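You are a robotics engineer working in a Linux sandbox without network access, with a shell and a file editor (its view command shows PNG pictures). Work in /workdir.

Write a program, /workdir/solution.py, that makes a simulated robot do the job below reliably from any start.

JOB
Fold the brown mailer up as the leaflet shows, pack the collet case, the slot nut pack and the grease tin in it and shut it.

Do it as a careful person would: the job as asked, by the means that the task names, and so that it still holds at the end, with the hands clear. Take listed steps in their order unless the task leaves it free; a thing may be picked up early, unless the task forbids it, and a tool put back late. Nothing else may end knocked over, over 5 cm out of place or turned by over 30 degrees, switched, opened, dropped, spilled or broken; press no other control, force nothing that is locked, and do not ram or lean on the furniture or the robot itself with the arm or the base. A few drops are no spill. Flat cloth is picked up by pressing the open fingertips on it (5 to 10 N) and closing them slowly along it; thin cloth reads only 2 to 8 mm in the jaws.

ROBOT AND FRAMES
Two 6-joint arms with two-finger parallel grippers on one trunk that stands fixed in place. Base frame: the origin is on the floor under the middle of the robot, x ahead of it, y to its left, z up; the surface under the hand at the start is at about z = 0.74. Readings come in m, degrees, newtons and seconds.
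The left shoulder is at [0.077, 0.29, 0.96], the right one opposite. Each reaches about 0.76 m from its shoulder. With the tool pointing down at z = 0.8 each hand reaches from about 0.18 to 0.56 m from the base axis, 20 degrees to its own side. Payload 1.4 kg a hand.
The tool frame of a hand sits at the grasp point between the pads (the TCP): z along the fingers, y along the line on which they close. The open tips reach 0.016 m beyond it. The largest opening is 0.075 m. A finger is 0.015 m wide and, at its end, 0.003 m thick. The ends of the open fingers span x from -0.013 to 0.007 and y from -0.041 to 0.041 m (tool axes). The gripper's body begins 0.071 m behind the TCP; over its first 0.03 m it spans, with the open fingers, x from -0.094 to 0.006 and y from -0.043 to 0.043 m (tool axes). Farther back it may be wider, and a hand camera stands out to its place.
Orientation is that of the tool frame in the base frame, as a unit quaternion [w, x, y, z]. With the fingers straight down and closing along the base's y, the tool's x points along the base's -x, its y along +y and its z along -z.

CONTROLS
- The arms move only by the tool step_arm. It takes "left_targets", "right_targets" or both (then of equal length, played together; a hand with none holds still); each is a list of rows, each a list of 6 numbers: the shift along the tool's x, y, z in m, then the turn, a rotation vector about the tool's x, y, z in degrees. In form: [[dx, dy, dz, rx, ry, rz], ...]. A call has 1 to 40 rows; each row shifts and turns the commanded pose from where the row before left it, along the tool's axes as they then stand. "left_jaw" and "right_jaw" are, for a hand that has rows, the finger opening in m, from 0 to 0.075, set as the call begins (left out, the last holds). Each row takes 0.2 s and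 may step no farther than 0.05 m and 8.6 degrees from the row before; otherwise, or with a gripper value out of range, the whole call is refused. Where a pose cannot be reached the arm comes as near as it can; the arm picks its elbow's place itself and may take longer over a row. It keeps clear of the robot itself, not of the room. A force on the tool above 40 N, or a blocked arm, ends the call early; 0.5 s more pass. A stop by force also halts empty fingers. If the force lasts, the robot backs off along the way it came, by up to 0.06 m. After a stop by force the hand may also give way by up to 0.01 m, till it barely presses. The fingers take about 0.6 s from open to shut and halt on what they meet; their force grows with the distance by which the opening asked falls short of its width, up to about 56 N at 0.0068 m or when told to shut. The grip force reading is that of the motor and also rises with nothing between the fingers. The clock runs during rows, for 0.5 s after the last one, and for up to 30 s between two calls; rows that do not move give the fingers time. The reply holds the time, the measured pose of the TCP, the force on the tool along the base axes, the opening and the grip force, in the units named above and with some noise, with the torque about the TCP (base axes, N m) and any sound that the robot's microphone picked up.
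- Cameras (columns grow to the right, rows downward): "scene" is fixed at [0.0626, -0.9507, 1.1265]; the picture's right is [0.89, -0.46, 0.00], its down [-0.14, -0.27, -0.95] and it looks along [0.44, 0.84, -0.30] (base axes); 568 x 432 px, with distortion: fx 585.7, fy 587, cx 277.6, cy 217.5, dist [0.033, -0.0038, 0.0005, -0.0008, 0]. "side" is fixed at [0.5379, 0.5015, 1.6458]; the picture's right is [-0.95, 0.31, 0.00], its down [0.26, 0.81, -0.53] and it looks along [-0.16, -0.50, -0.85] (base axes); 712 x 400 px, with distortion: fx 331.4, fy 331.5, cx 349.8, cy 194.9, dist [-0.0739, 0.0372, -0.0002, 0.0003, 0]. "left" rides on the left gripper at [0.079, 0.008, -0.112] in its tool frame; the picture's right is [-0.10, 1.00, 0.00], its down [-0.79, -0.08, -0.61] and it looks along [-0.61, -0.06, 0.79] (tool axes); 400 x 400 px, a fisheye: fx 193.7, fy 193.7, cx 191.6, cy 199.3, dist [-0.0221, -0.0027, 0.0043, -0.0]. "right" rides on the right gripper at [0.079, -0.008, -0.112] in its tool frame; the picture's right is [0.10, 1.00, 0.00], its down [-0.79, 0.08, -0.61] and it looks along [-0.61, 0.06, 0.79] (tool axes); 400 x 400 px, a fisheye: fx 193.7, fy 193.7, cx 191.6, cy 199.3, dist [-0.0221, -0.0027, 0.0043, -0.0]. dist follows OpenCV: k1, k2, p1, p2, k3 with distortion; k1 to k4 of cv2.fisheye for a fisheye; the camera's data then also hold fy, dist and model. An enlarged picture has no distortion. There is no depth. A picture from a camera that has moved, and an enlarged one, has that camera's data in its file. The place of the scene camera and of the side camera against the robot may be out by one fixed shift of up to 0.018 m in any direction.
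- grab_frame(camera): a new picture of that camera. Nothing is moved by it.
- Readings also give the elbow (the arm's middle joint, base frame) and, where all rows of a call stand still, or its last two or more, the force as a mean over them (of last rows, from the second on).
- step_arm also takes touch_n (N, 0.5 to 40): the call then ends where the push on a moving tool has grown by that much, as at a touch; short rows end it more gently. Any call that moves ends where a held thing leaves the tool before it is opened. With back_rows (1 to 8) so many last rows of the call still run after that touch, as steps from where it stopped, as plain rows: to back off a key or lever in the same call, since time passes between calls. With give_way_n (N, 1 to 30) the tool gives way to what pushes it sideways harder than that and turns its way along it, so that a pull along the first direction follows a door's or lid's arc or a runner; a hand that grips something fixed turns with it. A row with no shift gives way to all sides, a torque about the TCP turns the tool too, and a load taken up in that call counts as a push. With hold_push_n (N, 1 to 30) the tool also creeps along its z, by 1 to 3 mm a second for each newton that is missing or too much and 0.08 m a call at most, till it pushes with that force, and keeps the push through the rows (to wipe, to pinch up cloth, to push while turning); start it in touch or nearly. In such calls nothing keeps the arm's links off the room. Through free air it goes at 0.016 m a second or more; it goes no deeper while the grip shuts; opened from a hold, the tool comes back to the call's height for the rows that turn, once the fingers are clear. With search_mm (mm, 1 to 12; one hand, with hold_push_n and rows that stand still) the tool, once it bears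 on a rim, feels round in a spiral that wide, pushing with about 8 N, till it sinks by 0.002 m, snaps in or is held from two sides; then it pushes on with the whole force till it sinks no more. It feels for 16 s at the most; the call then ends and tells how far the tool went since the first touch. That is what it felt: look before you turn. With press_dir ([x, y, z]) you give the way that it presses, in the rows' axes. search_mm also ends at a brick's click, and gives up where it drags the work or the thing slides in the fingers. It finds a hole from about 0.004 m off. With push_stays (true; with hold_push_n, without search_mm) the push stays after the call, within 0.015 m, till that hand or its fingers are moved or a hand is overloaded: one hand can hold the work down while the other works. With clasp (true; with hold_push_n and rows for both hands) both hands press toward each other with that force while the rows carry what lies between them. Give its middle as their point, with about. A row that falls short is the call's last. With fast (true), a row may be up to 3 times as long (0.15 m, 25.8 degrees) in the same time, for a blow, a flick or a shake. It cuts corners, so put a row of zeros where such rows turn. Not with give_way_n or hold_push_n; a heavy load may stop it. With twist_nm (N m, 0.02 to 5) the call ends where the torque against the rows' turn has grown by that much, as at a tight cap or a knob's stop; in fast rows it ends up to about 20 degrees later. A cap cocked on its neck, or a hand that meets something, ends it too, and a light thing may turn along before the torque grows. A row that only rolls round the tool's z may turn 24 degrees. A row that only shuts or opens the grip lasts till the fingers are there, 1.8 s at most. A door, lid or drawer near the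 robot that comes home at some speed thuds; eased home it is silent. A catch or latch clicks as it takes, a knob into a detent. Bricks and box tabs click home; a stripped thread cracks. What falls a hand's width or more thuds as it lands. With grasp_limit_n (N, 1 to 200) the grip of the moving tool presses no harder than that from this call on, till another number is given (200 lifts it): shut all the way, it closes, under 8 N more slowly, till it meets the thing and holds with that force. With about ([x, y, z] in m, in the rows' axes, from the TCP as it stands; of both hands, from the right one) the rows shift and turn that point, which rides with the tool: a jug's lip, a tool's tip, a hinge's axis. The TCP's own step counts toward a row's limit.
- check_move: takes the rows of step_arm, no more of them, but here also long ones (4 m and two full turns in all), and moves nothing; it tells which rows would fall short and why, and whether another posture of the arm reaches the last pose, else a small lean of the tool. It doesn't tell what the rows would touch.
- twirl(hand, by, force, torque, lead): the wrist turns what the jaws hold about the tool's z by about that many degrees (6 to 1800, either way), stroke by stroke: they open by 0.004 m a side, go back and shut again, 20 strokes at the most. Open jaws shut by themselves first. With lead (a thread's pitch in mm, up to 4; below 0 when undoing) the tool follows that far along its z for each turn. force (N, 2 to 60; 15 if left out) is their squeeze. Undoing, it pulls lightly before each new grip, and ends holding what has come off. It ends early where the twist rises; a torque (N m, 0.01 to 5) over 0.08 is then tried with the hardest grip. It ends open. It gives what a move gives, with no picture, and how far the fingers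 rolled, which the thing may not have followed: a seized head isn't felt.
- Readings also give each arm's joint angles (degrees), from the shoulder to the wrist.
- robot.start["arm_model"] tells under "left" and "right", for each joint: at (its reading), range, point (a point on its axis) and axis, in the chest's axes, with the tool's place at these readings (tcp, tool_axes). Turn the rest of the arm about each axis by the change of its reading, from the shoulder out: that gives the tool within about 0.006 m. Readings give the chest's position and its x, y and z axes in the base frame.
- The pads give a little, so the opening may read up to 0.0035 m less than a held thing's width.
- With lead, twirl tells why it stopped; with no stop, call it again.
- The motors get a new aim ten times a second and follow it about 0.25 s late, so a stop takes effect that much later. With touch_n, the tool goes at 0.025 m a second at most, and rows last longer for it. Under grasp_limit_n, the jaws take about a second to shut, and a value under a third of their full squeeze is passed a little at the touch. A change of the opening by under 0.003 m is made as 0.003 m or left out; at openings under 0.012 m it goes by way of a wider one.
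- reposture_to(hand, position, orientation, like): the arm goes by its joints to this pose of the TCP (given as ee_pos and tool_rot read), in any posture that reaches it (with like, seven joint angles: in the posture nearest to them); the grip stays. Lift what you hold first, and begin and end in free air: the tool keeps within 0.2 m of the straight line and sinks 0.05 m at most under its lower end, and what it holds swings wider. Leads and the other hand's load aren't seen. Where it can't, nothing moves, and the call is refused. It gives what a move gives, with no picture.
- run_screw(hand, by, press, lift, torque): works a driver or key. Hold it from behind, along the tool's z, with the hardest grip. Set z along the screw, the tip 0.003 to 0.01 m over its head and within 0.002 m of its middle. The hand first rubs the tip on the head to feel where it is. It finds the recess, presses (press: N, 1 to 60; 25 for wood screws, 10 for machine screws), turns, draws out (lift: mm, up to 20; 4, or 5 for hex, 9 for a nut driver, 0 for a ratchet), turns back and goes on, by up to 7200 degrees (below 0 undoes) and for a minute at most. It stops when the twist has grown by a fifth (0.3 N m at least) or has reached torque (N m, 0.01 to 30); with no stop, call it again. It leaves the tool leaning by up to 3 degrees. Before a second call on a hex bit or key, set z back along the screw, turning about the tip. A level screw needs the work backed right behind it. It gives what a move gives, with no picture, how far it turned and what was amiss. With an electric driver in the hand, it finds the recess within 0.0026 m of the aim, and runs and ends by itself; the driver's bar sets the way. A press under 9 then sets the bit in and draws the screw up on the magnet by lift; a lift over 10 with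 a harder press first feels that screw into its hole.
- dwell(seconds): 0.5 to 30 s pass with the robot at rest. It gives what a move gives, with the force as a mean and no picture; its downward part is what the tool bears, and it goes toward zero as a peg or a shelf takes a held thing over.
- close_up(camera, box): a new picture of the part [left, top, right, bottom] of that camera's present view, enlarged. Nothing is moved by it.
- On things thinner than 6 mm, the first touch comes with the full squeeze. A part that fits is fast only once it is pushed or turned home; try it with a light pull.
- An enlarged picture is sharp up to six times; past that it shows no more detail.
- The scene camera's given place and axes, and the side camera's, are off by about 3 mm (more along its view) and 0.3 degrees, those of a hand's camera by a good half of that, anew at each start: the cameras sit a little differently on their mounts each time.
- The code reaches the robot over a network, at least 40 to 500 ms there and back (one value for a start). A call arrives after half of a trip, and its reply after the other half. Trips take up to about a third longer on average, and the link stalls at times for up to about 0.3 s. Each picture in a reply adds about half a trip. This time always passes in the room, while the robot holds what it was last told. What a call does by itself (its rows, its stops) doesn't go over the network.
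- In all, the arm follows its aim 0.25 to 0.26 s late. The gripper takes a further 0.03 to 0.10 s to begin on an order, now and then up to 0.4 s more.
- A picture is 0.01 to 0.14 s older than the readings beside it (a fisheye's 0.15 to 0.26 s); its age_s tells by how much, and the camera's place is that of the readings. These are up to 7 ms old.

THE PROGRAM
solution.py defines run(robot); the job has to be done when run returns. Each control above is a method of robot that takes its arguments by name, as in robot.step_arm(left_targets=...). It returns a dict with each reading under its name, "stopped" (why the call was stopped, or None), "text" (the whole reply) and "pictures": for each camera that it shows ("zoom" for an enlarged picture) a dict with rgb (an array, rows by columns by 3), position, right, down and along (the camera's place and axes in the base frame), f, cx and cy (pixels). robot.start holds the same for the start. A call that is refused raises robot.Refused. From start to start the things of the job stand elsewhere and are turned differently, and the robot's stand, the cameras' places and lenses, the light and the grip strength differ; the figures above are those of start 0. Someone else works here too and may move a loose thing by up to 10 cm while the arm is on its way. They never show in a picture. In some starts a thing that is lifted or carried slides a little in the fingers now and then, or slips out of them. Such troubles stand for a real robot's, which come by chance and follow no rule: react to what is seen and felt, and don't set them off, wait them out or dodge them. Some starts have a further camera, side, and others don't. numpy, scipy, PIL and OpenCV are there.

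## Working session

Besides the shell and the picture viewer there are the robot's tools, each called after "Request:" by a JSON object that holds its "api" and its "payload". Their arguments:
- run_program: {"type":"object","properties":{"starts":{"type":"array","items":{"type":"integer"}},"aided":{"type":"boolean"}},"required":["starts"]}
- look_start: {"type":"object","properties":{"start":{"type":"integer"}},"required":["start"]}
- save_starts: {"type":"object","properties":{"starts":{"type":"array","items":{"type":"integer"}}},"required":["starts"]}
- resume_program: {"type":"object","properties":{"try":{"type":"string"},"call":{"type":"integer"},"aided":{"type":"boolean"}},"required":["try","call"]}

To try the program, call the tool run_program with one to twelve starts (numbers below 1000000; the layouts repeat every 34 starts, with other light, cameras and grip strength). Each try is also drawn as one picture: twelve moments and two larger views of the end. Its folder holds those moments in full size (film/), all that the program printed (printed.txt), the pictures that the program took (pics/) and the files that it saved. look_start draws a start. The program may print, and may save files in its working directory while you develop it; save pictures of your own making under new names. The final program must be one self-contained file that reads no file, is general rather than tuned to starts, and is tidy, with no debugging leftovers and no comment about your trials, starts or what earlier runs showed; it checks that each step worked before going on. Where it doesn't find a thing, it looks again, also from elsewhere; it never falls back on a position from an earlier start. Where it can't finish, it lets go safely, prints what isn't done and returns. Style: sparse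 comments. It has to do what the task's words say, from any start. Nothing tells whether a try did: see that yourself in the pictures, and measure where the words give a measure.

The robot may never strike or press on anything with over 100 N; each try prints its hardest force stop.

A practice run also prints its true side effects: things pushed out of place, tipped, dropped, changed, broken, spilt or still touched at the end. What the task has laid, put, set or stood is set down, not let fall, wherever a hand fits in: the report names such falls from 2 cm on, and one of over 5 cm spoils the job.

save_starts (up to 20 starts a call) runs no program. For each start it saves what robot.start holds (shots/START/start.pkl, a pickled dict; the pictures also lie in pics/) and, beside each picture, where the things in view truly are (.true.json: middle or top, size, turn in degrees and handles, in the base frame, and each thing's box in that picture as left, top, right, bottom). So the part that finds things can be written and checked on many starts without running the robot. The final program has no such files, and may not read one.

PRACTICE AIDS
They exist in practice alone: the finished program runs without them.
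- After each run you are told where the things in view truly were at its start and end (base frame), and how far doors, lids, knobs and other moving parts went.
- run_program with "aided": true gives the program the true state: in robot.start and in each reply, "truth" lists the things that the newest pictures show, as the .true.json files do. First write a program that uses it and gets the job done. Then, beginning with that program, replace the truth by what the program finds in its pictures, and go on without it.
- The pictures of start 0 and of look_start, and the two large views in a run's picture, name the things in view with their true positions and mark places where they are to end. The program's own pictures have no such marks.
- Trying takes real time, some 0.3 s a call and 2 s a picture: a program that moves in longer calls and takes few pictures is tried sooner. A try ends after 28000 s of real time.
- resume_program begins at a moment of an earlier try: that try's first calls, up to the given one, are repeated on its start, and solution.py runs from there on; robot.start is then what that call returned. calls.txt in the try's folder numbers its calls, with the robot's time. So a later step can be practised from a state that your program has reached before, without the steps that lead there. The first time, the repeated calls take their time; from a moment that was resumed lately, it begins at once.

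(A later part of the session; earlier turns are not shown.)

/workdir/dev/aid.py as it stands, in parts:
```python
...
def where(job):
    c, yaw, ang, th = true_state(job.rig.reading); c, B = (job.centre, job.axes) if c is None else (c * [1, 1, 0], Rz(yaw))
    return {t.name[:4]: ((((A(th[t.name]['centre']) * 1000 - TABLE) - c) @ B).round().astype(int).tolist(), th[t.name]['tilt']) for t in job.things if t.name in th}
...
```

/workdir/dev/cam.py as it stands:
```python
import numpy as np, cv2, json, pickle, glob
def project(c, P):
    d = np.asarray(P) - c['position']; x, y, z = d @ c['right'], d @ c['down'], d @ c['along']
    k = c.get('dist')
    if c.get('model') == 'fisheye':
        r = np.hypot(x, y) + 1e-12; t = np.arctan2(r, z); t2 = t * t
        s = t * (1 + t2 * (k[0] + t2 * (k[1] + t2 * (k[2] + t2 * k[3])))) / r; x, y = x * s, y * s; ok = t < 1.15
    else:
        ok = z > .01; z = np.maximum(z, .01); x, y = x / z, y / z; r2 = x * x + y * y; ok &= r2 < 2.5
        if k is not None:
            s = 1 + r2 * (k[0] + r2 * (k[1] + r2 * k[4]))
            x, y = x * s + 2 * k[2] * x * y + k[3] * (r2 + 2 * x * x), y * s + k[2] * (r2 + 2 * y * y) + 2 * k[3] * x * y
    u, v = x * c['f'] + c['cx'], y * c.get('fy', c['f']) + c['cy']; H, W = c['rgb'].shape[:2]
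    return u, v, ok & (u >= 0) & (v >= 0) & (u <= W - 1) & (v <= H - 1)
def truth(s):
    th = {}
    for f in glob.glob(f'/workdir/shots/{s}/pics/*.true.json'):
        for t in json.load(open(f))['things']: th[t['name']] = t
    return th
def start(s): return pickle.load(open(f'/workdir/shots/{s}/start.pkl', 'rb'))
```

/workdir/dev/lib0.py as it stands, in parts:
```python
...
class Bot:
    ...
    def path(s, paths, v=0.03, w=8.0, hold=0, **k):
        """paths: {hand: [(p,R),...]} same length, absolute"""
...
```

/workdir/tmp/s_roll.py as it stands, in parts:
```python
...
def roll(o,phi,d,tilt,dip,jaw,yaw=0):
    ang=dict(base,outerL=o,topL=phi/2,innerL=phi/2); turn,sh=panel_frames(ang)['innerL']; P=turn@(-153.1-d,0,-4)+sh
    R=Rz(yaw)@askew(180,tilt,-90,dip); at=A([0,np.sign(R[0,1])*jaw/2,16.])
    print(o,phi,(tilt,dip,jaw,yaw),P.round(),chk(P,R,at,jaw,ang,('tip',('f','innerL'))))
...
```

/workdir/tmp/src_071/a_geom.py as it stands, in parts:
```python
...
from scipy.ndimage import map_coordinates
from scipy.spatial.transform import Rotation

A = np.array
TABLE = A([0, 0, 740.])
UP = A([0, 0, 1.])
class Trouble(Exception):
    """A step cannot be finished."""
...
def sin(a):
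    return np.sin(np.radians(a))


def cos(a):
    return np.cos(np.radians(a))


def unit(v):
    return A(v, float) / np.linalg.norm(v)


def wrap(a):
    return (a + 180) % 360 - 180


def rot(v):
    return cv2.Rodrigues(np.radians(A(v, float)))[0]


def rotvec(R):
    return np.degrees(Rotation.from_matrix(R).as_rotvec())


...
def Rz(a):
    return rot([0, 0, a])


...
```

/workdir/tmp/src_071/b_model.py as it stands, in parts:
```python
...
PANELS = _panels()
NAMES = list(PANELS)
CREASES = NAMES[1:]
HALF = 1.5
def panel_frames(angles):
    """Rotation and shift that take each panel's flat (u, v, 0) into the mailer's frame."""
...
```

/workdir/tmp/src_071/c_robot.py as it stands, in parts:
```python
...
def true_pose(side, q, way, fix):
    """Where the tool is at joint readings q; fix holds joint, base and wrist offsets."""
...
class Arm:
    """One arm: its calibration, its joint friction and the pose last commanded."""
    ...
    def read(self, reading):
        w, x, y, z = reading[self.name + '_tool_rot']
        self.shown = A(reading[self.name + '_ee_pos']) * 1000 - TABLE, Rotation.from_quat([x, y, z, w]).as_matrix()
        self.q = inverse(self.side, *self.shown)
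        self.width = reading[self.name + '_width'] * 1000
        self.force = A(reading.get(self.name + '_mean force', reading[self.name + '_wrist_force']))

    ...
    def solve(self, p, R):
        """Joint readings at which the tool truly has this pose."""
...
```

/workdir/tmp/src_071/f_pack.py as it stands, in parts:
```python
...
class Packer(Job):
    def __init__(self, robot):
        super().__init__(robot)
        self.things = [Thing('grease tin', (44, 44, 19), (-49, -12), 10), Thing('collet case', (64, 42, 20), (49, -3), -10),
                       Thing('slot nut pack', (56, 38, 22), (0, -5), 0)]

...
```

```bash
cd /workdir && ls runs/071_start9/pics | head; python3 - <<'E'
import sys; sys.path.insert(0,'dev')
from cam import *
print(sorted({truth(s)['brown mailer']['centre'][2] for s in range(34)}))
d=start(0); print({k:(v if k!='rgb' else v.shape) for k,v in d['pictures']['left'].items()}, d['left_tool_rot'], d['left_ee_pos'])
H=np.zeros((400,400)); 
rows=[]
for s in range(34):
    d=start(s)
    for h in ('left','right'):
        im=cv2.GaussianBlur(d['pictures'][h]['rgb'],(0,0),1).astype('f4'); L=np.log(im+8); a=L[...,0]-L[...,1]; b=L[...,2]-L[...,1]
        m=im.max(-1)>25
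        H+=np.histogram2d(-b[m],a[m],400,[[-1.2,1.2],[-1.2,1.2]])[0]
        g=(a<-.35); c=(a>.05)&(a<.5)&(b<-.15)&(im[...,0]>60)
        rows.append([np.median(x[k]) if k.any() else np.nan for k in (g,c) for x in (a,b,im[...,1])])
rows=np.array(rows); print(np.nanpercentile(rows,[0,10,50,90,100],axis=0).round(2))
im=cv2.applyColorMap((np.log1p(H)/np.log1p(H).max()*255).astype('u1'),cv2.COLORMAP_JET); im=cv2.resize(im,None,fx=1.5,fy=1.5)
for k in np.arange(-1,1.1,.5):
    p=int((k+1.2)/2.4*600); cv2.line(im,(p,0),(p,600),(255,255,255)); cv2.line(im,(0,p),(600,p),(255,255,255))
T=[cv2.resize(start(s)['pictures'][h]['rgb'][...,::-1],(300,300)) for s,h in ((0,'left'),(11,'right'),(14,'right'),(16,'right'),(22,'right'),(3,'right'),(25,'left'),(30,'right'))]
cv2.imwrite('tmp/a.png',np.hstack([im,np.vstack([np.hstack(T[:4]),np.hstack(T[4:])])]))
E
```

```text
307_zoom.json
307_zoom.png
336_zoom.json
336_zoom.png
353_zoom.json
353_zoom.png
362_zoom.json
362_zoom.png
[0.741]
{'position': array([0.225 , 0.1412, 1.1258]), 'right': array([0.0987, 0.9949, 0.0216]), 'down': array([ 0.7957, -0.0919,  0.5987]), 'along': array([ 0.5976, -0.0419, -0.8007]), 'f': 193.7, 'cx': 191.6, 'cy': 199.3, 'fy': 193.7, 'dist': array([-0.0221, -0.0027,  0.0043, -0.    ]), 'model': 'fisheye', 'age_s': 0.229, 'rgb': (400, 400, 3)} [-0.007, 0.001, 1.0, 0.011] [0.3028, 0.1376, 1.011]
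[[-6.000e-01 -3.100e-01  7.300e+01  9.000e-02 -3.700e-01  9.600e+01]
 [-5.600e-01 -2.700e-01  7.800e+01  1.100e-01 -3.300e-01  1.090e+02]
 [-5.200e-01 -2.300e-01  8.950e+01  1.500e-01 -2.900e-01  1.240e+02]
 [-4.700e-01 -1.800e-01  1.113e+02  1.900e-01 -2.500e-01  1.533e+02]
 [-4.200e-01 -1.300e-01  1.280e+02  2.600e-01 -1.800e-01  1.770e+02]]
```

View /workdir/tmp/a.png

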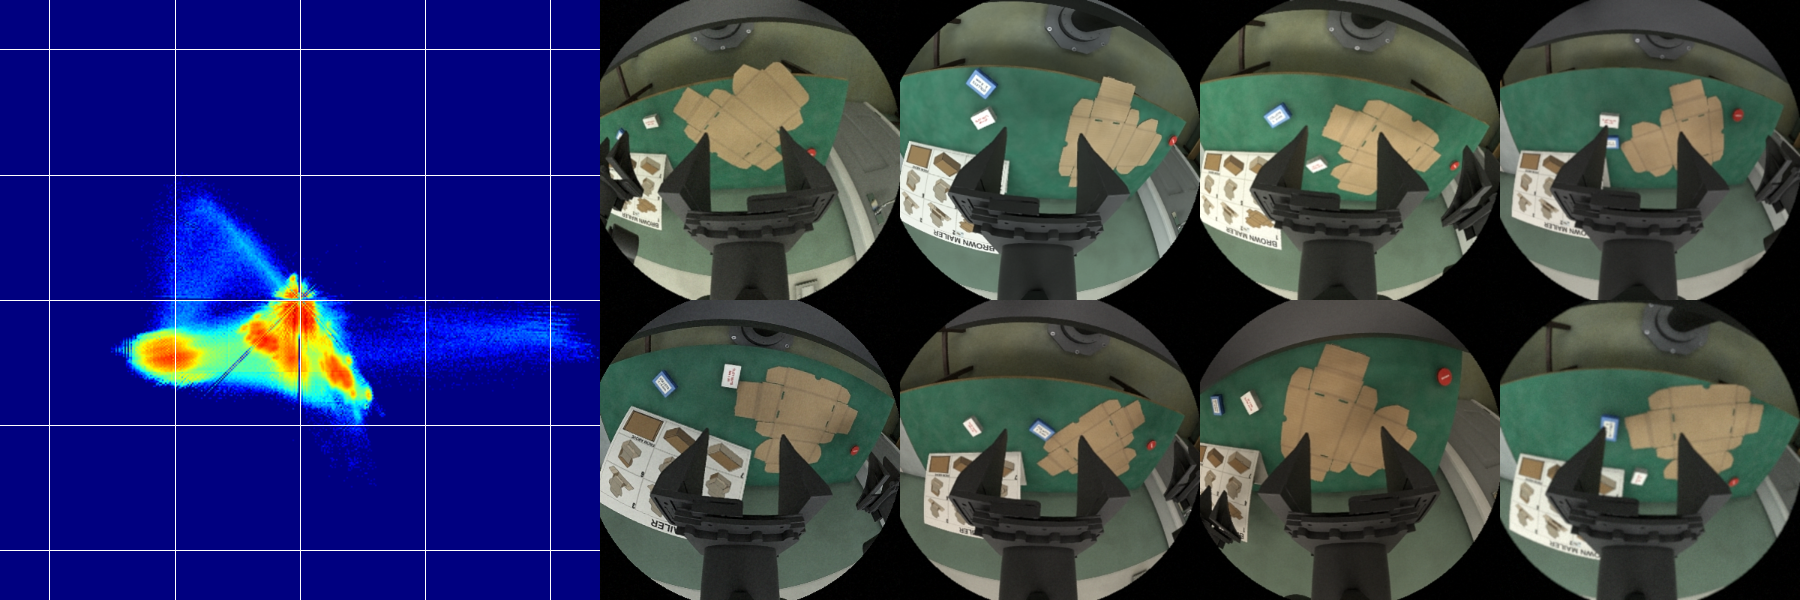

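```bash
cd /workdir && cat > src/d_vision.py <<'E'


# ---------------------------------------------------------------- seeing
def climb(score, x, steps, halvings=4):
    """Pattern search for the highest score."""
    x = A(x, float)
    best = score(x)
    for moves in np.diag(A(steps, float))[np.flatnonzero(steps)] * .5 ** np.arange(halvings)[:, None, None]:
        for _ in range(8):
            before = best
            for move in (*moves, *-moves):
                value = score(x + move)
                if value > best:
                    x, best = x + move, value
            if best == before:
                break
    return x, best


def trace(outline, spacing):
    """Points along a closed outline, each with its outward normal."""
    points = []
    for a, b in zip(A(outline, float), np.roll(outline, -1, 0)):
        n = 1 + int(np.linalg.norm(b - a) / spacing)
        points += [(*(a + (b - a) * k / n), *unit((b - a)[::-1] * (1, -1)), k > 0) for k in range(n)]
    return A(points)


class View:
    """A hand camera's picture: its true pose, and its pixels sorted by colour."""

    def __init__(self, arm, picture):
        self.arm, self.q, self.way, self.lens = arm, arm.q, arm.way, picture
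        p, R = arm.shown
        self.mount = R.T @ (A(picture['position']) * 1000 - TABLE - p), R.T @ np.c_[picture['right'], picture['down'], picture['along']]
        self.eye, self.axes = self.pose(arm.fix)
        rgb = picture['rgb'].astype('f4')
        self.warmth = rgb[..., 0] - rgb[..., 1]
        r, g, b = np.log(cv2.GaussianBlur(rgb, (0, 0), .7) + 8).transpose(2, 0, 1)
        red, blue, light = r - g, b - g, g - 4.5
        mat = (red < -.36) & (blue < -.03) & (g > 3.6)
        if mat.sum() > 2000:
            red, blue, light = red - np.median(red[mat]) - .52, blue - np.median(blue[mat]) + -.23, g - np.median(g[mat])
        self.mat = (red < -.33) & (blue < -.05) & (light > -1.1)
        self.green = (red < -.13) & (blue < -.07) & (light > -1.1)
        self.card = (red > .05) & (red < .42) & (blue < -.13) & (light > -.9)
        self.colours = {'red': (red > .5) & (light > -1.3), 'blue': (blue > .13) & (red < -.1),
                        'white': (abs(red) < .13) & (abs(blue + .03) < .12) & (light > .22)}
        self.mailer = self.card.astype('f4') - self.green

    def pose(self, fix):
        p, R = true_pose(self.arm.side, self.q, self.way, fix)
        return p + R @ self.mount[0], R @ self.mount[1]

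    def pixels(self, points, nudge=np.zeros(6)):
        """Columns and rows at which world points appear, with the camera shifted and turned by `nudge`."""
        p = (points - self.eye - nudge[:3]) @ (rot(nudge[3:]) @ self.axes)
        r = np.hypot(p[..., 0], p[..., 1]) + 1e-9
        t, k = np.minimum(np.arctan2(r, p[..., 2]), 1.3), self.lens['dist']
        scale = t * np.polyval([*k[::-1], 1], t * t) / r
        return p[..., :2] * scale[..., None] * (self.lens['f'], self.lens['fy']) + (self.lens['cx'], self.lens['cy'])

    def sample(self, image, pixels):
        return map_coordinates(image.astype('f4'), (pixels[..., 1], pixels[..., 0]), order=1)

    def stencil(self, polygons):
        mask = np.zeros(self.card.shape, 'u1')
        for polygon in polygons:
            cv2.fillPoly(mask, [(polygon * 16).astype('i4')], 1, shift=4)
        return mask

    def overlap(self, image, polygons):
        return image[self.stencil(polygons) > 0].sum()


RIMS = [trace(PANELS[name][3], 7) for name in NAMES]
OWNER = np.repeat(np.arange(len(NAMES)), [len(rim) for rim in RIMS])
CUTS = np.cumsum([len(rim) for rim in RIMS])[:-1]
RIM = np.vstack(RIMS)
# Corners, the thumb notch and the tabs give no clean edge.
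CLEAN = (RIM[:, 4] > 0) & ~((abs(RIM[:, 0]) < 14) & (RIM[:, 1] < -100)) & ~((abs(RIM[:, 0]) > 203) & (abs(abs(RIM[:, 1]) - 27.5) < 14))
FACES = A([np.c_[RIM[:, :2] - RIM[:, 2:4] * inset, np.full(len(RIM), z)] for inset, z in ((0, HALF), (0, -HALF), (3, 0))])


def rims(state):
    """Points round every panel (both faces, and a little inside) for x, y, yaw and the crease angles."""
    turns, shifts = map(A, zip(*panel_frames(dict(zip(CREASES, state[3:]))).values()))
    return (np.einsum('nij,knj->kni', turns[OWNER], FACES) + shifts[OWNER]) @ Rz(state[2]).T + (*state[:2], 0)


def panels(pixels):
    return np.split(pixels[0], CUTS) + np.split(pixels[1], CUTS)


def find_edges(view, pixels, reach):
    """Rim points on the silhouette, their normals, and how far out along these the card meets green."""
    along = np.roll(pixels[0], -1, 0) - pixels[0]
    normal = along[:, ::-1] * (1, -1) / (np.linalg.norm(along, axis=1)[:, None] + 1e-9)
    depth = (pixels * normal).sum(2)
    normal *= np.where(depth[0] + depth[1] > 2 * depth[2], 1, -1)[:, None]
    face = (pixels[:2] * normal).sum(2).argmax(0)
    point = pixels[face, np.arange(len(face))]
    stencil = view.stencil(panels(pixels))
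    index = np.flatnonzero(CLEAN & (view.sample(stencil, point + 2.5 * normal) + view.sample(stencil, point + 5 * normal) < .1))
    offsets = np.arange(-reach - 2.5, reach + 2.6, .5)
    line = point[index, None] + normal[index, None] * offsets[:, None]
    warmth, card, green = (view.sample(image, line) for image in (view.warmth, view.card, view.green))
    drop = (warmth[:, 3:-7] - warmth[:, 7:-3]) * (card[:, :-10] > .5) * (green[:, 10:] > .5)
    row, at = np.arange(len(index)), drop[:, 1:-1].argmax(1) + 1
    before, peak, after = (drop[row, at + k] for k in (-1, 0, 1))
    found = peak > 7
    offset = offsets[5 + at] + .25 * np.clip((before - after) / np.minimum(before - 2 * peak + after, -1e-6), -1, 1)
    return (face[index[found]], index[found]), normal[index[found]], offset[found]


def fit_edges(views, draw, x, prior, spread, reaches=(8, 5, 3, 2, 2)):
    """Bend the parameters x, of which draw() gives the rim pixels in each view, to the edges seen."""
    x, free = A(x, float), np.flatnonzero(spread)
    stiff = 1 / A(spread, float)[free] ** 2
    for reach in reaches:
        pixels, moved = draw(x), [draw(x + step) for step in np.eye(len(x))[free] * .1]
        slopes, offsets = [], []
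        for k, view in enumerate(views):
            pick, normal, offset = find_edges(view, pixels[k], reach)
            slopes.append(A([((m[k][pick] - pixels[k][pick]) * normal).sum(1) / .1 for m in moved]).T)
            offsets.append(offset)
        J, offset, step = np.vstack(slopes), np.concatenate(offsets), np.zeros(len(free))
        for _ in range(8):
            weight = (4 / reach) ** 2 / (1 + ((offset - J @ step) / (reach / 5)) ** 2)
            information = (J.T * weight) @ J + np.diag(stiff)
            step = np.linalg.solve(information, (J.T * weight) @ offset + stiff * (prior - x)[free])
        x[free] += step
    return x, information, int((abs(offset - J @ step) < .7).sum())


def misfit(views, pixels):
    """Share of the drawn mailer that shows green."""
    drawn = [view.stencil(panels(p)) > 0 for view, p in zip(views, pixels)]
    green, card = (sum(image[mask].sum() for image, mask in zip(images, drawn))
                   for images in ([v.green for v in views], [v.card for v in views]))
    return green / (green + card + 1)


def fit_mailer(views, guess, spread):
    """The mailer's state that best explains the views, and the share of it that they contradict."""
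    def draw(state):
        points = rims(state)
        return [view.pixels(points) for view in views]

    def score(state):
        fit = sum(view.overlap(view.mailer, panels(pixels)) for view, pixels in zip(views, draw(state)))
        return fit - 8 * (((state - guess) / np.maximum(spread, 1)) ** 2).sum()

    state = climb(score, guess, np.where(spread >= 4, spread, 0), 3)[0]
    state = fit_edges(views, draw, state, guess, spread)[0]
    return state, misfit(views, draw(state))


def fit_camera(view, points):
    """Shift and turn that bring a view into line with the flat mailer, and their information matrix."""
    def draw(nudge):
        return [view.pixels(points, nudge)]

    nudge = climb(lambda x: view.overlap(view.mailer, panels(draw(x)[0])), np.zeros(6), (0, 0, 12, 3, 3, 3), 3)[0]
    nudge, information, count = fit_edges([view], draw, nudge, np.zeros(6), (25, 25, 25, 6, 6, 6), (14, 10, 6, 4, 3, 2, 2))
    return nudge, information, count > 50 and misfit([view], draw(nudge)) < .06


def calibrate(views, state):
    """Find each arm's offsets, and the flat mailer's place, from views of it; returns the views that agree."""
    points, sights, arms = rims(state), [], list(dict.fromkeys(view.arm for view in views))
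    for view in views:
        nudge, information, good = fit_camera(view, points)
        if good:
            scatter = np.linalg.inv(information) + np.diag([.5] * 3 + [.08] * 3) ** 2
            sights.append((view, view.eye + nudge[:3], rot(nudge[3:]) @ view.axes, np.linalg.inv(np.linalg.cholesky(scatter))))
    spread = np.r_[[60, 60, 15], np.tile([1.5] * 6 + [4, 4, 8] + [1] * 3 + [2] * 3 + [1] * 3, len(arms))]
    middle = A([*state[:2], 0])

    def errors(x):
        fixes, turn, out = dict(zip(arms, x[3:].reshape(-1, 18))), Rz(x[2]), []
        for view, eye, axes, weight in sights:
            p, R = view.pose(fixes[view.arm])
            error = weight @ np.r_[turn.T @ (p - middle - (*x[:2], 0)) + middle - eye, rotvec(turn.T @ R @ axes.T)]
            out.append(error / (1 + error @ error / 30) ** .25)
        return np.concatenate([*out, x / spread])

    fit = least_squares(errors, np.r_[np.zeros(3), np.concatenate([arm.fix for arm in arms])], x_scale=spread, max_nfev=20)
    for arm, fix in zip(arms, fit.x[3:].reshape(-1, 18)):
        arm.fix = fix
    for view in views:
        view.eye, view.axes = view.pose(view.arm.fix)
    state[:3] += fit.x[:3]
    return [sight[0] for sight, error in zip(sights, fit.fun[:6 * len(sights)].reshape(-1, 6)) if error @ error < 40]


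CELL = 5
GRID = np.stack(np.meshgrid(np.arange(0, 950., CELL), np.arange(-950, 750., CELL), [0.], indexing='ij'), -1)[:, :, 0]


def plan_view(views, images, height=0):
    """The sum of one image of each view, as seen from above at that height."""
    return sum(view.sample(image, view.pixels(GRID + UP * height)) for view, image in zip(views, images))


def find_flat_mailer(views):
    seen = np.pad(plan_view(views, [view.card * 1. - view.mat for view in views]), 55).astype('f4')
    best = -np.inf, None
    for yaw in range(0, 360, 6):
        state = np.r_[0, 0, yaw, np.zeros(len(CREASES))]
        shape = np.zeros((111, 111), 'f4')
        for outline in np.split(rims(state)[0], CUTS):
            cv2.fillPoly(shape, [(outline[:, 1::-1] / CELL + 55.5).astype('i4')], 1)
        shape -= .5 * (cv2.dilate(shape, np.ones((9, 9))) - shape)
        match = cv2.matchTemplate(seen, shape, cv2.TM_CCORR)
        if match.max() > best[0]:
            state[:2] = GRID.reshape(-1, 3)[match.argmax(), :2]
            best = match.max(), state
    return best[1]
E
sed -i 's/np.median(blue\[mat\]) + -.23/np.median(blue[mat]) - .23/' src/d_vision.py
sed -i 's/^from scipy.spatial.transform import Rotation/from scipy.optimize import least_squares\nfrom scipy.spatial.transform import Rotation/' src/a_geom.py
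cat > dev/v.py <<'E'
import sys, glob, pickle, time, json; sys.path.insert(0,'/workdir/dev')
for _f in sorted(glob.glob('/workdir/src/*.py')): exec(compile(open(_f).read(),_f,'exec'))
from cam import truth, start
np.set_printoptions(precision=1, suppress=True, linewidth=200)
def show(view, pixels=None, k=2, cls=False, polys=()):
    im=view.lens['rgb'].copy()
    if cls:
        for m,c in ((view.green,(0,120,120)),(view.mat,(0,160,0)),(view.card,(255,160,0)),(view.colours['red'],(255,0,0)),(view.colours['blue'],(0,0,255)),(view.colours['white'],(255,0,255))): im[m]=c
    im=cv2.resize(im,None,fx=k,fy=k,interpolation=cv2.INTER_CUBIC if not cls else 0)
    for p in list(polys)+([] if pixels is None else np.split(pixels[0],CUTS)): cv2.polylines(im,[((p*k+(k-1)/2)*16).astype('i4')],True,(255,255,0),1,cv2.LINE_AA,4)
    return im
def sheet(ims,cols):
    ims=list(ims); ims+=[ims[0]*0]*(-len(ims)%cols); cv2.imwrite('/workdir/tmp/a.png',np.vstack([np.hstack(ims[i:i+cols]) for i in range(0,len(ims),cols)])[...,::-1])
E
cat > tmp/v1.py <<'E'
exec(open('/workdir/dev/v.py').read())
ims=[]
for s in range(34):
    d=start(s); m=truth(s)['brown mailer']; t=time.time()
    V=[View(Arm(h,sd,d),d['pictures'][h]) for h,sd in (('left',1),('right',-1))]
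    st=find_flat_mailer(V); t1=time.time()-t
    r=[fit_camera(v,rims(st)) for v in V]
    print(s,(st[:2]-A(m['centre'][:2])*1000).round(),round(wrap(st[2]-m['yaw'])),[(x[0].round(),x[2]) for x in r],round(t1,1),round(time.time()-t,1))
    if s in (0,8,14,16,22,25,28,31): ims.append(show(V[1],V[1].pixels(rims(st),r[1][0]),1,True))
sheet(ims,4)
E
python3 tmp/v1.py | sed 's/array//g; s/np\.//g' | cut -c1-150
```

```text
0 [-26.  33.] 6 [(([-40.,  -1.,  -9.,  -1.,  -5.,   5.]), True_), (([ 2.,  8., -3., -2., -0.,  6.]), True_)] 0.2 0.3
1 [ -7. -10.] 0 [(([-7., -5., -2.,  1., -1., -1.]), True_), (([-3., -5.,  0.,  1., -0., -3.]), True_)] 0.2 0.3
2 [17. -8.] -2 [(([19., -5., -5., -0., -2., -4.]), True_), (([ 12., -13.,  -1.,   2.,   1.,   2.]), True_)] 0.2 0.3
3 [-22.  -2.] -3 [(([-14.,   8.,  -6.,  -0.,  -2.,  -2.]), True_), (([-36.,  17.,  -7.,   0.,  -3.,  -4.]), True_)] 0.2 0.3
4 [-5. -5.] 2 [(([  2., -13.,  -3.,   3.,   1.,   4.]), True_), (([ 1., -9., -3., -0., -1.,  2.]), True_)] 0.2 0.3
5 [-2. -7.] 1 [(([-3., -8.,  0.,  1., -0., -0.]), True_), (([ 3., -9., -1.,  0., -2.,  3.]), True_)] 0.2 0.3
6 [-11. -27.] 4 [(([-12., -29.,   1.,   3.,  -0.,   4.]), True_), (([ -2., -28.,  -4.,   2.,  -3.,   3.]), True_)] 0.1 0.2
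7 [  1. -10.] -3 [(([16., -2.,  5.,  1.,  3., -6.]), True_), (([-14.,  -4.,   1.,   1.,  -2.,  -2.]), True_)] 0.2 0.3
8 [-23. -10.] 3 [(([-36., -20.,  -4.,   2.,  -4.,   3.]), True_), (([-18.,  -7.,  -7.,   0.,  -3.,   2.]), True_)] 0.2 0.3
9 [2. 2.] -5 [(([11.,  7., -1.,  1., -1., -3.]), True_), (([-14.,   8.,  -2.,  -1.,  -1.,  -1.]), True_)] 0.2 0.3
10 [ -7. -18.] -4 [(([ 1., -6.,  2.,  1.,  0., -3.]), True_), (([-24.,   1.,  -5.,  -0.,  -3.,   0.]), True_)] 0.2 0.3
11 [-13. -17.] -4 [(([-16.,  -9.,  -6.,  -2.,  -3.,  -3.]), True_), (([-29.,  -4.,  -6.,   1.,  -3.,   0.]), True_)] 0.2 0.3
12 [-21. -15.] -5 [(([-10.,  -3.,  -3.,   0.,  -1.,  -0.]), True_), (([-65.,   6.,  -5.,   2.,  -3.,  -4.]), True_)] 0.2 0.3
13 [  5. -26.] -1 [(([ 13., -27.,  -1.,   1.,   2.,   1.]), True_), (([ -6., -21., -11.,   3.,  -4.,   4.]), True_)] 0.2 0.3
14 [ -6. -21.] -2 [(([ 3., -9.,  6.,  1.,  1.,  1.]), True_), (([-15., -11.,  -5.,   1.,  -3.,   1.]), True_)] 0.2 0.3
15 [-6.  3.] 1 [(([-14., -10.,  -5.,   1.,  -3.,   3.]), True_), (([ 2.,  0.,  7., -1.,  3., -1.]), True_)] 0.2 0.3
16 [-1.  8.] 6 [(([-7., -6., -1., -1.,  0.,  1.]), True_), (([ 23., -13.,  -2.,   1.,  -0.,   4.]), True_)] 0.2 0.3
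17 [-7.  7.] 0 [(([-7.,  6., -4., -2., -2.,  1.]), True_), (([-10.,   8.,  -4.,  -1.,  -2.,   4.]), True_)] 0.2 0.3
18 [ -2. -15.] 0 [(([ -0., -17.,  -3.,   1.,  -1.,   2.]), True_), (([  5., -20.,  -3.,  -1.,   2.,   1.]), True_)] 0.2 0.3
19 [ -5. -11.] -4 [(([ 4.,  2.,  4.,  0.,  0., -1.]), True_), (([-21.,   5.,  -1.,   1.,  -1.,  -6.]), True_)] 0.2 0.2
20 [ 1. -3.] 3 [(([-6., -7., -3.,  0., -1.,  0.]), True_), (([11., -4.,  4.,  1.,  1.,  1.]), True_)] 0.2 0.3
21 [-22.  -2.] 4 [(([-22., -18.,   6.,   1.,   2.,   5.]), True_), (([-14., -13., -10.,  -0.,  -4.,   3.]), True_)] 0.2 0.3
22 [ -2. -14.] 3 [(([ -6., -10.,  -1.,   2.,  -1.,  -3.]), True_), (([  7., -22.,  -4.,   2.,  -1.,   2.]), True_)] 0.2 0.3
23 [-7.  1.] 2 [(([-4., -5.,  2., -1.,  2., -0.]), True_), (([ 1., -9.,  2.,  2., -0., -0.]), True_)] 0.2 0.3
24 [-3. -1.] 1 [(([-6., -3.,  2.,  1., -1.,  1.]), True_), (([ 4.,  3.,  1., -2., -1., -2.]), True_)] 0.2 0.2
25 [-12. -20.] 1 [(([-13., -23.,  -1.,  -1.,   0.,   1.]), True_), (([ -9., -20.,  -0.,   3.,  -2.,  -1.]), True_)] 0.2 0.3
26 [-5. -8.] 2 [(([-5., -7.,  2.,  1.,  0., -1.]), True_), (([-1., -9., -3.,  1., -1.,  2.]), True_)] 0.2 0.3
27 [-8.  2.] 0 [(([-7.,  6., -2.,  1., -1., -2.]), True_), (([-6.,  6., -6., -1., -2., -1.]), True_)] 0.2 0.2
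28 [ 2. -3.] -2 [(([ 7.,  0.,  0., -0., -1., -2.]), True_), (([-0., -4., -2.,  1.,  0.,  1.]), True_)] 0.2 0.2
29 [ -7. -19.] 0 [(([  5., -16.,   0.,   2.,   2.,   2.]), True_), (([-13., -16.,  -5.,   2.,  -3.,  -1.]), True_)] 0.2 0.3
30 [-4.  4.] -3 [(([ 1., 19., -1., -1., -0., -2.]), True_), (([-9., 17., -3.,  0., -0., -3.]), True_)] 0.2 0.3
31 [-3. -2.] -2 [(([10.,  9.,  2., -0.,  2., -2.]), True_), (([-12.,   9.,  -5.,  -1.,  -2.,  -1.]), True_)] 0.2 0.3
32 [-20.  -7.] -4 [(([-15.,  -2.,  -4.,  -1.,  -2.,   2.]), True_), (([-37.,   7.,   7.,   2.,   2.,  -6.]), True_)] 0.2 0.3
33 [-8. -5.] -1 [(([-6., -2., -1.,  0., -1., -1.]), True_), (([-16.,  10.,   3.,   4.,  -1.,  -7.]), True_)] 0.2 0.3
```

View /workdir/tmp/a.png

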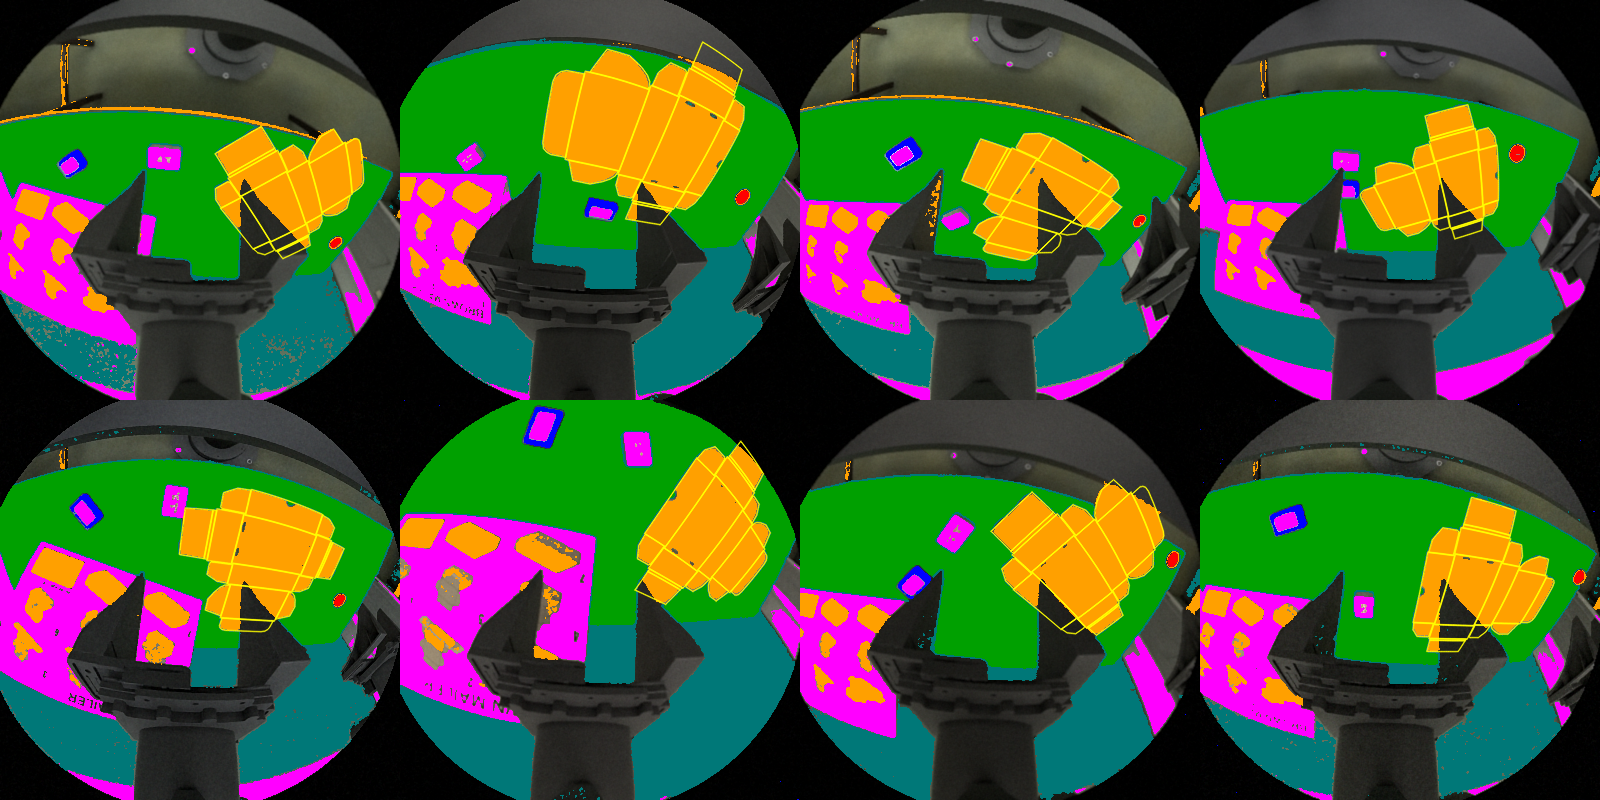

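```bash
cd /workdir && cat >> src/d_vision.py <<'E'


class Bench:
    """The table's edges, the wall behind it, and the leaflet that leans back on its stand."""
    SHEET = A([[0, 0, 0], [0, -420, 0], [193, -420, 265], [193, 0, 265.]])
    BORDER = np.linspace(SHEET, np.roll(SHEET, -1, 0), 8, endpoint=False, axis=1).reshape(-1, 3)

    def __init__(self, views):
        mat = plan_view(views, [view.mat for view in views]) > .3 + .1 * len(views)
        x, y, _ = GRID[cv2.morphologyEx(mat.astype('u1'), cv2.MORPH_OPEN, np.ones((5, 5))) > 0].T
        if len(x) < 2000:
            raise Trouble('the table is not in sight')
        self.near, self.wall = np.percentile(x, (.3, 99.7))
        self.right, self.left = np.percentile(y, (.1, 99.8))
        paper = [view.colours['white'] + .4 * view.card - view.green for view in views]

        def score(place):
            border = self.BORDER @ Rz(place[2]).T + (*place[:2], 0)
            return sum(view.overlap(image, [view.pixels(border)]) for view, image in zip(views, paper))

        first = max(((self.wall - depth, y, 0) for depth in (280, 220) for y in range(-450, 100, 60)), key=score)
        place = climb(score, first, (24, 24, 8))[0]
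        self.corner, self.axes = A([*place[:2], 0]), Rz(place[2])

    def off_leaflet(self, points):
        depth, along, z = ((points - self.corner) @ self.axes).T
        outside = A([(.73 * z - depth) * .81, abs(along + 210) - 210, z - 270])
        return np.linalg.norm(np.maximum(outside, 0), axis=0) + np.minimum(outside.max(0), 0)

    def room(self, points):
        """Least distance of the points from the leaflet and the wall."""
        return min(self.off_leaflet(points).min(), self.wall - points[:, 0].max())

    def on_table(self, points, margin=0):
        x, y = points[..., 0], points[..., 1]
        return (x > self.near + margin) & (x < self.wall - margin) & (y < self.left - margin) & (y > self.right + margin)


class Thing:
    """One of the things to pack: its looks, where it lies, and its berth in the mailer."""

    def __init__(self, name, colour, size, berth, tilt):
        self.name, self.colour, self.size, self.berth, self.tilt = name, colour, A(size, float), berth, tilt
        self.round = size[0] == size[1]
        self.place, self.yaw = None, 0.
        outline = [(cos(a), sin(a)) for a in range(0, 360, 20)] if self.round else [(1, 1), (-1, 1), (-1, -1), (1, -1)]
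        self.corners = A([(x / 2, y / 2, z) for z in (1, 0) for x, y in outline]) * self.size

    def outline(self, view, x, y, yaw, z=0):
        return cv2.convexHull(view.pixels(self.corners @ Rz(yaw).T + (x, y, z)).astype('f4'))[:, 0]

    def search(self, views, allowed):
        """Roughly where its colour shows as a patch of its own size, if anywhere."""
        def share(image, width):
            return cv2.blur(image, (width // CELL, width // CELL))

        def seen(images):
            return plan_view(views, images, self.size[2])

        bright = seen([view.green | view.card | np.any(list(view.colours.values()), 0) for view in views]) + .3
        own, blue = (seen([view.colours[colour] for view in views]) / bright for colour in (self.colour, 'blue'))
        score = share(own, 45) - share(own, 105) - (self.colour != 'blue') * 3 * share(blue, 55)
        score[~allowed] = 0
        self.place = GRID.reshape(-1, 3)[score.argmax()] if score.max() > .07 else None

    def refine(self, views):
        """Fit its outline; False if it is not where it was thought to be."""
        images = [np.any(list(view.colours.values()), 0) + 1. * view.colours[self.colour] - 2 * (view.mat | view.card) for view in views]

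        def score(x):
            return sum(view.overlap(image, [self.outline(view, *x)]) for view, image in zip(views, images))

        turns = (0,) if self.round else (0, 45, 90, 135)
        x, best = max((climb(score, (*self.place[:2], self.yaw + turn), (8, 8, 0 if self.round else 16), 5) for turn in turns), key=lambda fit: fit[1])
        masks = [view.stencil([self.outline(view, *x)]) > 0 for view in views]
        own, other = (sum(image[mask].sum() for image, mask in zip(images, masks))
                      for images in ([v.colours[self.colour] for v in views], [v.mat | v.card for v in views]))
        self.quality = own / (sum(map(np.sum, masks)) + 1), other / (sum(map(np.sum, masks)) + 1)
        if own < 20 or own < 1.5 * other:
            return False
        self.place, self.yaw = A([*x[:2], 0]), x[2]
        return True
E
sed -i '/^class Thing:/,/^DIP = 26/{/^DIP = 26/!d}' src/f_pack.py
sed -i "s/Thing('grease tin', (44/Thing('grease tin', 'red', (44/; s/Thing('collet case', (64/Thing('collet case', 'blue', (64/; s/Thing('slot nut pack', (56/Thing('slot nut pack', 'white', (56/" src/f_pack.py
cat > tmp/v1.py <<'E'
exec(open('/workdir/dev/v.py').read())
ims=[]
for s in range(34):
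    d=start(s); T=truth(s); m=T['brown mailer']; t=time.time()
    V=[View(Arm(h,sd,d),d['pictures'][h]) for h,sd in (('left',1),('right',-1))]
    st=np.r_[A(m['centre'][:2])*1000,m['yaw'],np.zeros(16)]
    for v in V:
        x=fit_camera(v,rims(st))[0]; v.eye=v.eye+x[:3]; v.axes=rot(x[3:])@v.axes
    B=Bench(V); th=[Thing('grease tin','red',(44,44,19),0,0),Thing('collet case','blue',(64,42,20),0,0),Thing('slot nut pack','white',(56,38,22),0,0)]
    ok=B.on_table(GRID)&(B.off_leaflet(GRID.reshape(-1,3)).reshape(GRID.shape[:2])>15); out=''
    for k in th:
        k.search(V,ok); g=k.place is not None and k.refine(V); tr=T[k.name]
        out+=f' | {g} '+('' if k.place is None else f"{(k.place[:2]-A(tr['centre'][:2])*1000).round()} {0 if k.round else wrap(2*(k.yaw-tr['yaw']))/2:.0f}")
    print(s,f'near {B.near:.0f} wall {B.wall:.0f} left {B.left:.0f} leaf {B.corner[:2].round()} {np.degrees(np.arctan2(B.axes[1,0],B.axes[0,0])):.0f}',out,f'{time.time()-t:.1f}')
    if s in (0,3,8,13,18,22,25,30): v=V[1]; ims.append(show(v,None,1,False,[v.pixels(B.BORDER@B.axes.T+B.corner)]+[k.outline(v,*k.place[:2],k.yaw) for k in th if k.place is not None]))
sheet(ims,4); print(truth(24)['leaflet'],truth(25)['leaflet'])
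E
python3 tmp/v1.py | cut -c1-190
```

```text
0 near 305 wall 785 left 445 leaf [ 523. -207.] -6  | True [ 6. -1.] 0 | True [-4.  6.] 0 | True [-0.  2.] 3 0.4
1 near 155 wall 640 left 400 leaf [ 375. -324.] -3  | True [2. 2.] 0 | True [1. 0.] -2 | True [1. 1.] -1 0.4
2 near 160 wall 635 left 395 leaf [ 397. -294.] 1  | True [2. 4.] 0 | True [-1.  2.] 2 | True [-0.  1.] 1 0.4
3 near 305 wall 790 left 345 leaf [ 564. -294.] 0  | True [8. 4.] 0 | True [0. 0.] 1 | True [0. 2.] -2 0.4
4 near 160 wall 640 left 450 leaf [ 411. -276.] 0  | True [2. 7.] 0 | True [1. 1.] -1 | True [0. 2.] 0 0.4
5 near 205 wall 690 left 550 leaf [ 467. -159.] -2  | True [-2.  2.] 0 | True [-1.  2.] 2 | True [2. 1.] 0 0.4
6 near 155 wall 640 left 345 leaf [ 426. -372.] 0  | True [4. 4.] 0 | True [-1.  0.] -2 | True [0. 1.] 0 0.4
7 near 160 wall 640 left 500 leaf [ 453. -228.] 0  | True [4. 2.] 0 | True [-2.  1.] 1 | True [-1.  1.] -1 0.4
8 near 155 wall 640 left 550 leaf [ 414. -186.] -1  | True [2. 2.] 0 | True [-2.  2.] 2 | True [-2.  0.] 0 0.4
9 near 255 wall 740 left 450 leaf [ 538. -204.] 0  | True [1. 2.] 0 | True [2. 1.] -1 | True [2. 2.] -2 0.3
10 near 205 wall 690 left 500 leaf [ 497. -180.] -1  | True [4. 4.] 0 | True [-1.  3.] -2 | True [0. 2.] 0 0.3
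11 near 305 wall 790 left 350 leaf [ 573. -294.] -1  | True [0. 1.] 0 | True [2. 2.] -2 | True [3. 1.] 0 0.4
12 near 305 wall 785 left 445 leaf [ 598. -285.] 0  | True [12.  7.] 0 | True [-2. -1.] -1 | True [-1.  3.] 10 0.3
13 near 205 wall 690 left 495 leaf [ 500. -207.] 0  | True [1. 2.] 0 | True [2. 2.] 0 | True [ 3. -4.] -9 0.3
14 near 305 wall 790 left 500 leaf [ 549. -240.] 4  | True [6. 5.] 0 | True [1. 2.] -1 | True [1. 1.] 1 0.4
15 near 255 wall 740 left 400 leaf [ 556. -333.] -2  | True [1. 2.] 0 | True [-1.  0.] 0 | True [1. 1.] -1 0.4
16 near 255 wall 740 left 450 leaf [ 556. -288.] -2  | True [4. 1.] 0 | True [-0.  1.] 1 | True [0. 3.] 1 0.4
17 near 205 wall 690 left 445 leaf [ 500. -261.] 0  | True [2. 4.] 0 | True [1. 2.] -1 | True [1. 0.] 2 0.4
18 near 255 wall 740 left 500 leaf [ 472. -171.] 4  | True [4. 3.] 0 | True [1. 4.] 1 | True [1. 2.] 4 0.4
19 near 205 wall 690 left 345 leaf [ 467. -354.] -5  | True [2. 2.] 0 | True [1. 2.] 0 | True [ 1. -0.] 2 0.4
20 near 205 wall 690 left 345 leaf [ 500. -381.] -4  | True [0. 1.] 0 | True [2. 2.] -1 | True [2. 1.] 0 0.4
21 near 305 wall 790 left 450 leaf [ 594. -225.] -5  | True [8. 5.] 0 | True [1. 3.] 2 | True [1. 2.] -2 0.4
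22 near 205 wall 690 left 500 leaf [488. -87.] -18  | True [ 6. -1.] 0 | True [-3.  2.] 2 | True [-1. -0.] -1 0.4
23 near 310 wall 785 left 495 leaf [ 565. -183.] -8  | True [5. 5.] 0 | True [2. 1.] -1 | True [3. 2.] 1 0.4
24 near 305 wall 790 left 445 leaf [ 573. -234.] 1  | True [1. 0.] 0 | True [1. 2.] -1 | True [2. 2.] -2 0.4
25 near 155 wall 640 left 350 leaf [ 411. -258.] -11  | True [-2.  2.] 0 | True [2. 0.] 2 | True [1. 0.] 1 0.4
26 near 255 wall 740 left 500 leaf [ 520. -228.] 0  | True [4. 2.] 0 | True [-4.  3.] 0 | True [-1. -0.] 1 0.4
27 near 205 wall 685 left 545 leaf [ 501. -210.] 0  | True [1. 2.] 0 | True [2. 1.] 0 | True [2. 0.] 0 0.4
28 near 210 wall 685 left 550 leaf [ 474. -153.] 0  | True [-1.  3.] 0 | True [3. 2.] -1 | True [2. 0.] 0 0.4
29 near 255 wall 740 left 450 leaf [ 529. -291.] -1  | True [3. 5.] 0 | True [-2.  1.] -1 | True [-2.  2.] 0 0.4
30 near 305 wall 785 left 445 leaf [ 607. -240.] -6  | False [-4. -7.] 0 | True [0. 1.] 0 | True [0. 1.] 0 0.4
31 near 205 wall 690 left 545 leaf [ 464. -159.] 0  | True [4. 3.] 0 | True [-2.  2.] -1 | True [-2.  1.] 1 0.4
32 near 205 wall 690 left 450 leaf [ 473. -267.] -3  | True [9. 5.] 0 | True [-2.  0.] 1 | True [-2.  2.] -1 0.4
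33 near 205 wall 690 left 500 leaf [ 509. -249.] -3  | True [1. 3.] 0 | True [2. 1.] 0 | True [2. 0.] 1 0.4
{'name': 'leaflet', 'centre': [0.668, -0.449, 0.873], 'size': [0.42, 0.193, 0.265], 'yaw': -88.0, 'tilt': 0, 'foot_top_z': [0.74, 1.005], 'box': [-12, 221, 105, 345]} {'name': 'leaflet', 'ce
```

View /workdir/tmp/a.png

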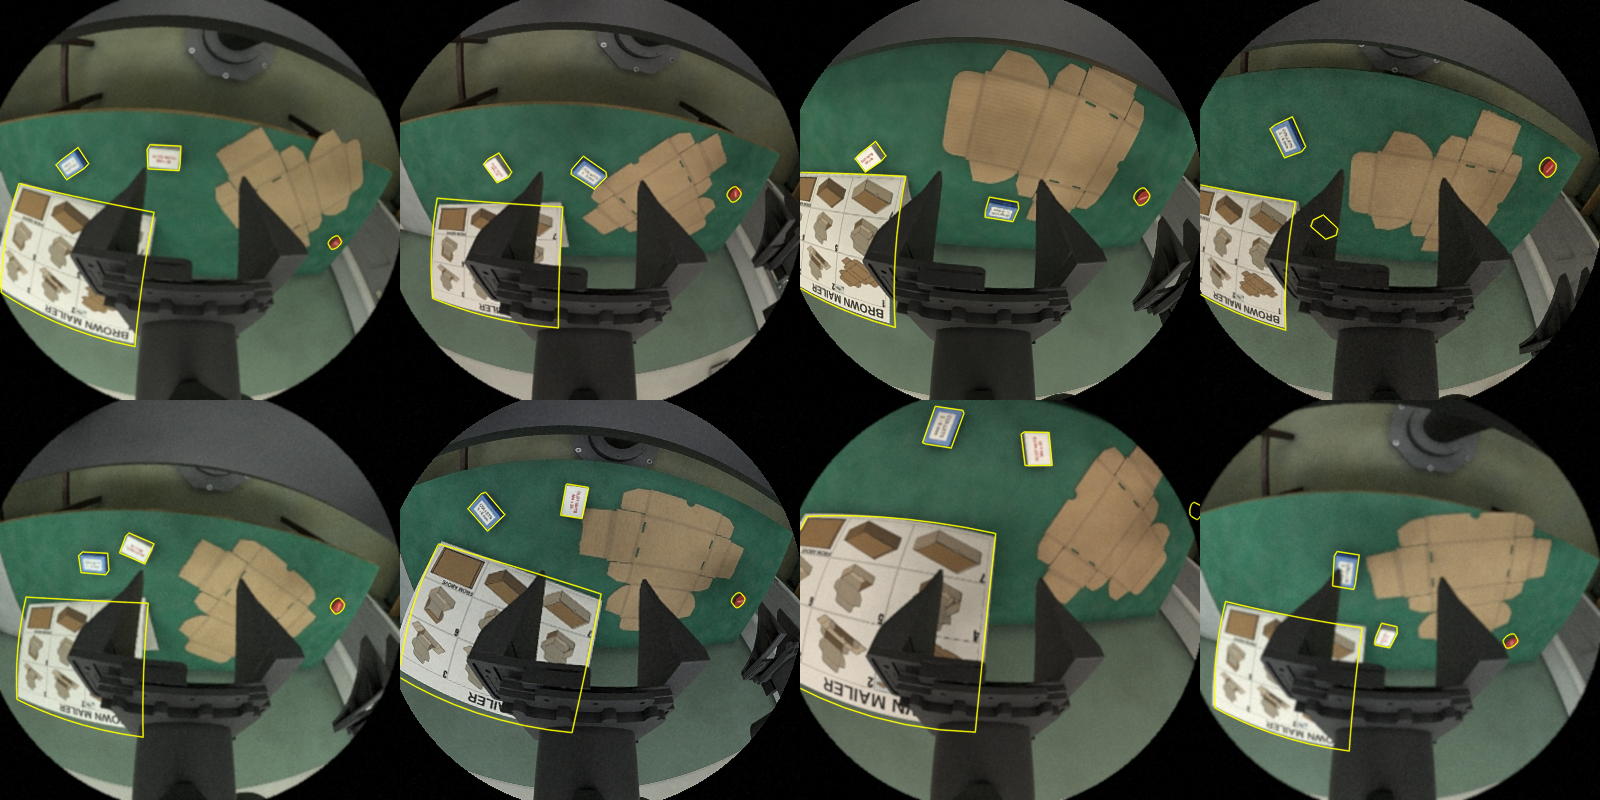

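```bash
cd /workdir
cat > tmp/v2.py <<'E'
exec(open('/workdir/dev/v.py').read())
# fingertips drawn on the tool plane x=7, as the camera data places them
Z,Y=np.meshgrid(np.arange(30,-20,-.25),np.arange(-55,55,.25),indexing='ij'); P=np.stack([np.full_like(Y,7),Y,Z],-1)
ims=[]; acc={}
for s in range(34):
    d=start(s)
    for h,sd in (('left',1),('right',-1)):
        v=View(Arm(h,sd,d),d['pictures'][h]); v.eye,v.axes=v.mount; px=v.pixels(P).astype('f4')
        im=cv2.remap(v.lens['rgb'],px[...,0],px[...,1],cv2.INTER_CUBIC); acc.setdefault(h,[]).append(im)
        if s<2: print(h,v.mount[0],v.lens['f'],v.lens['cx'],v.lens['cy'])
def mark(im):
    im=np.clip(im*1.8,0,255).astype('u1')
    for y in (-37.5,37.5): cv2.line(im,(int((y+55)*4),0),(int((y+55)*4),200),(255,0,0))
    cv2.line(im,(0,56),(440,56),(255,0,0)); return im
ims=[mark(np.mean(acc[h],0)) for h in acc]+[mark(acc[h][s]) for s in (0,3,5,9,12,20,27) for h in acc]
sheet(ims,4)
E
python3 tmp/v2.py
```

```text
left [  79.4    6.  -113.6] 193.7 191.6 199.3
right [  79.1   -7.7 -113.3] 193.7 191.6 199.3
left [  77.5    7.2 -113.6] 193.7 191.6 199.3
right [  78.8   -7.7 -113. ] 193.7 191.6 199.3
```

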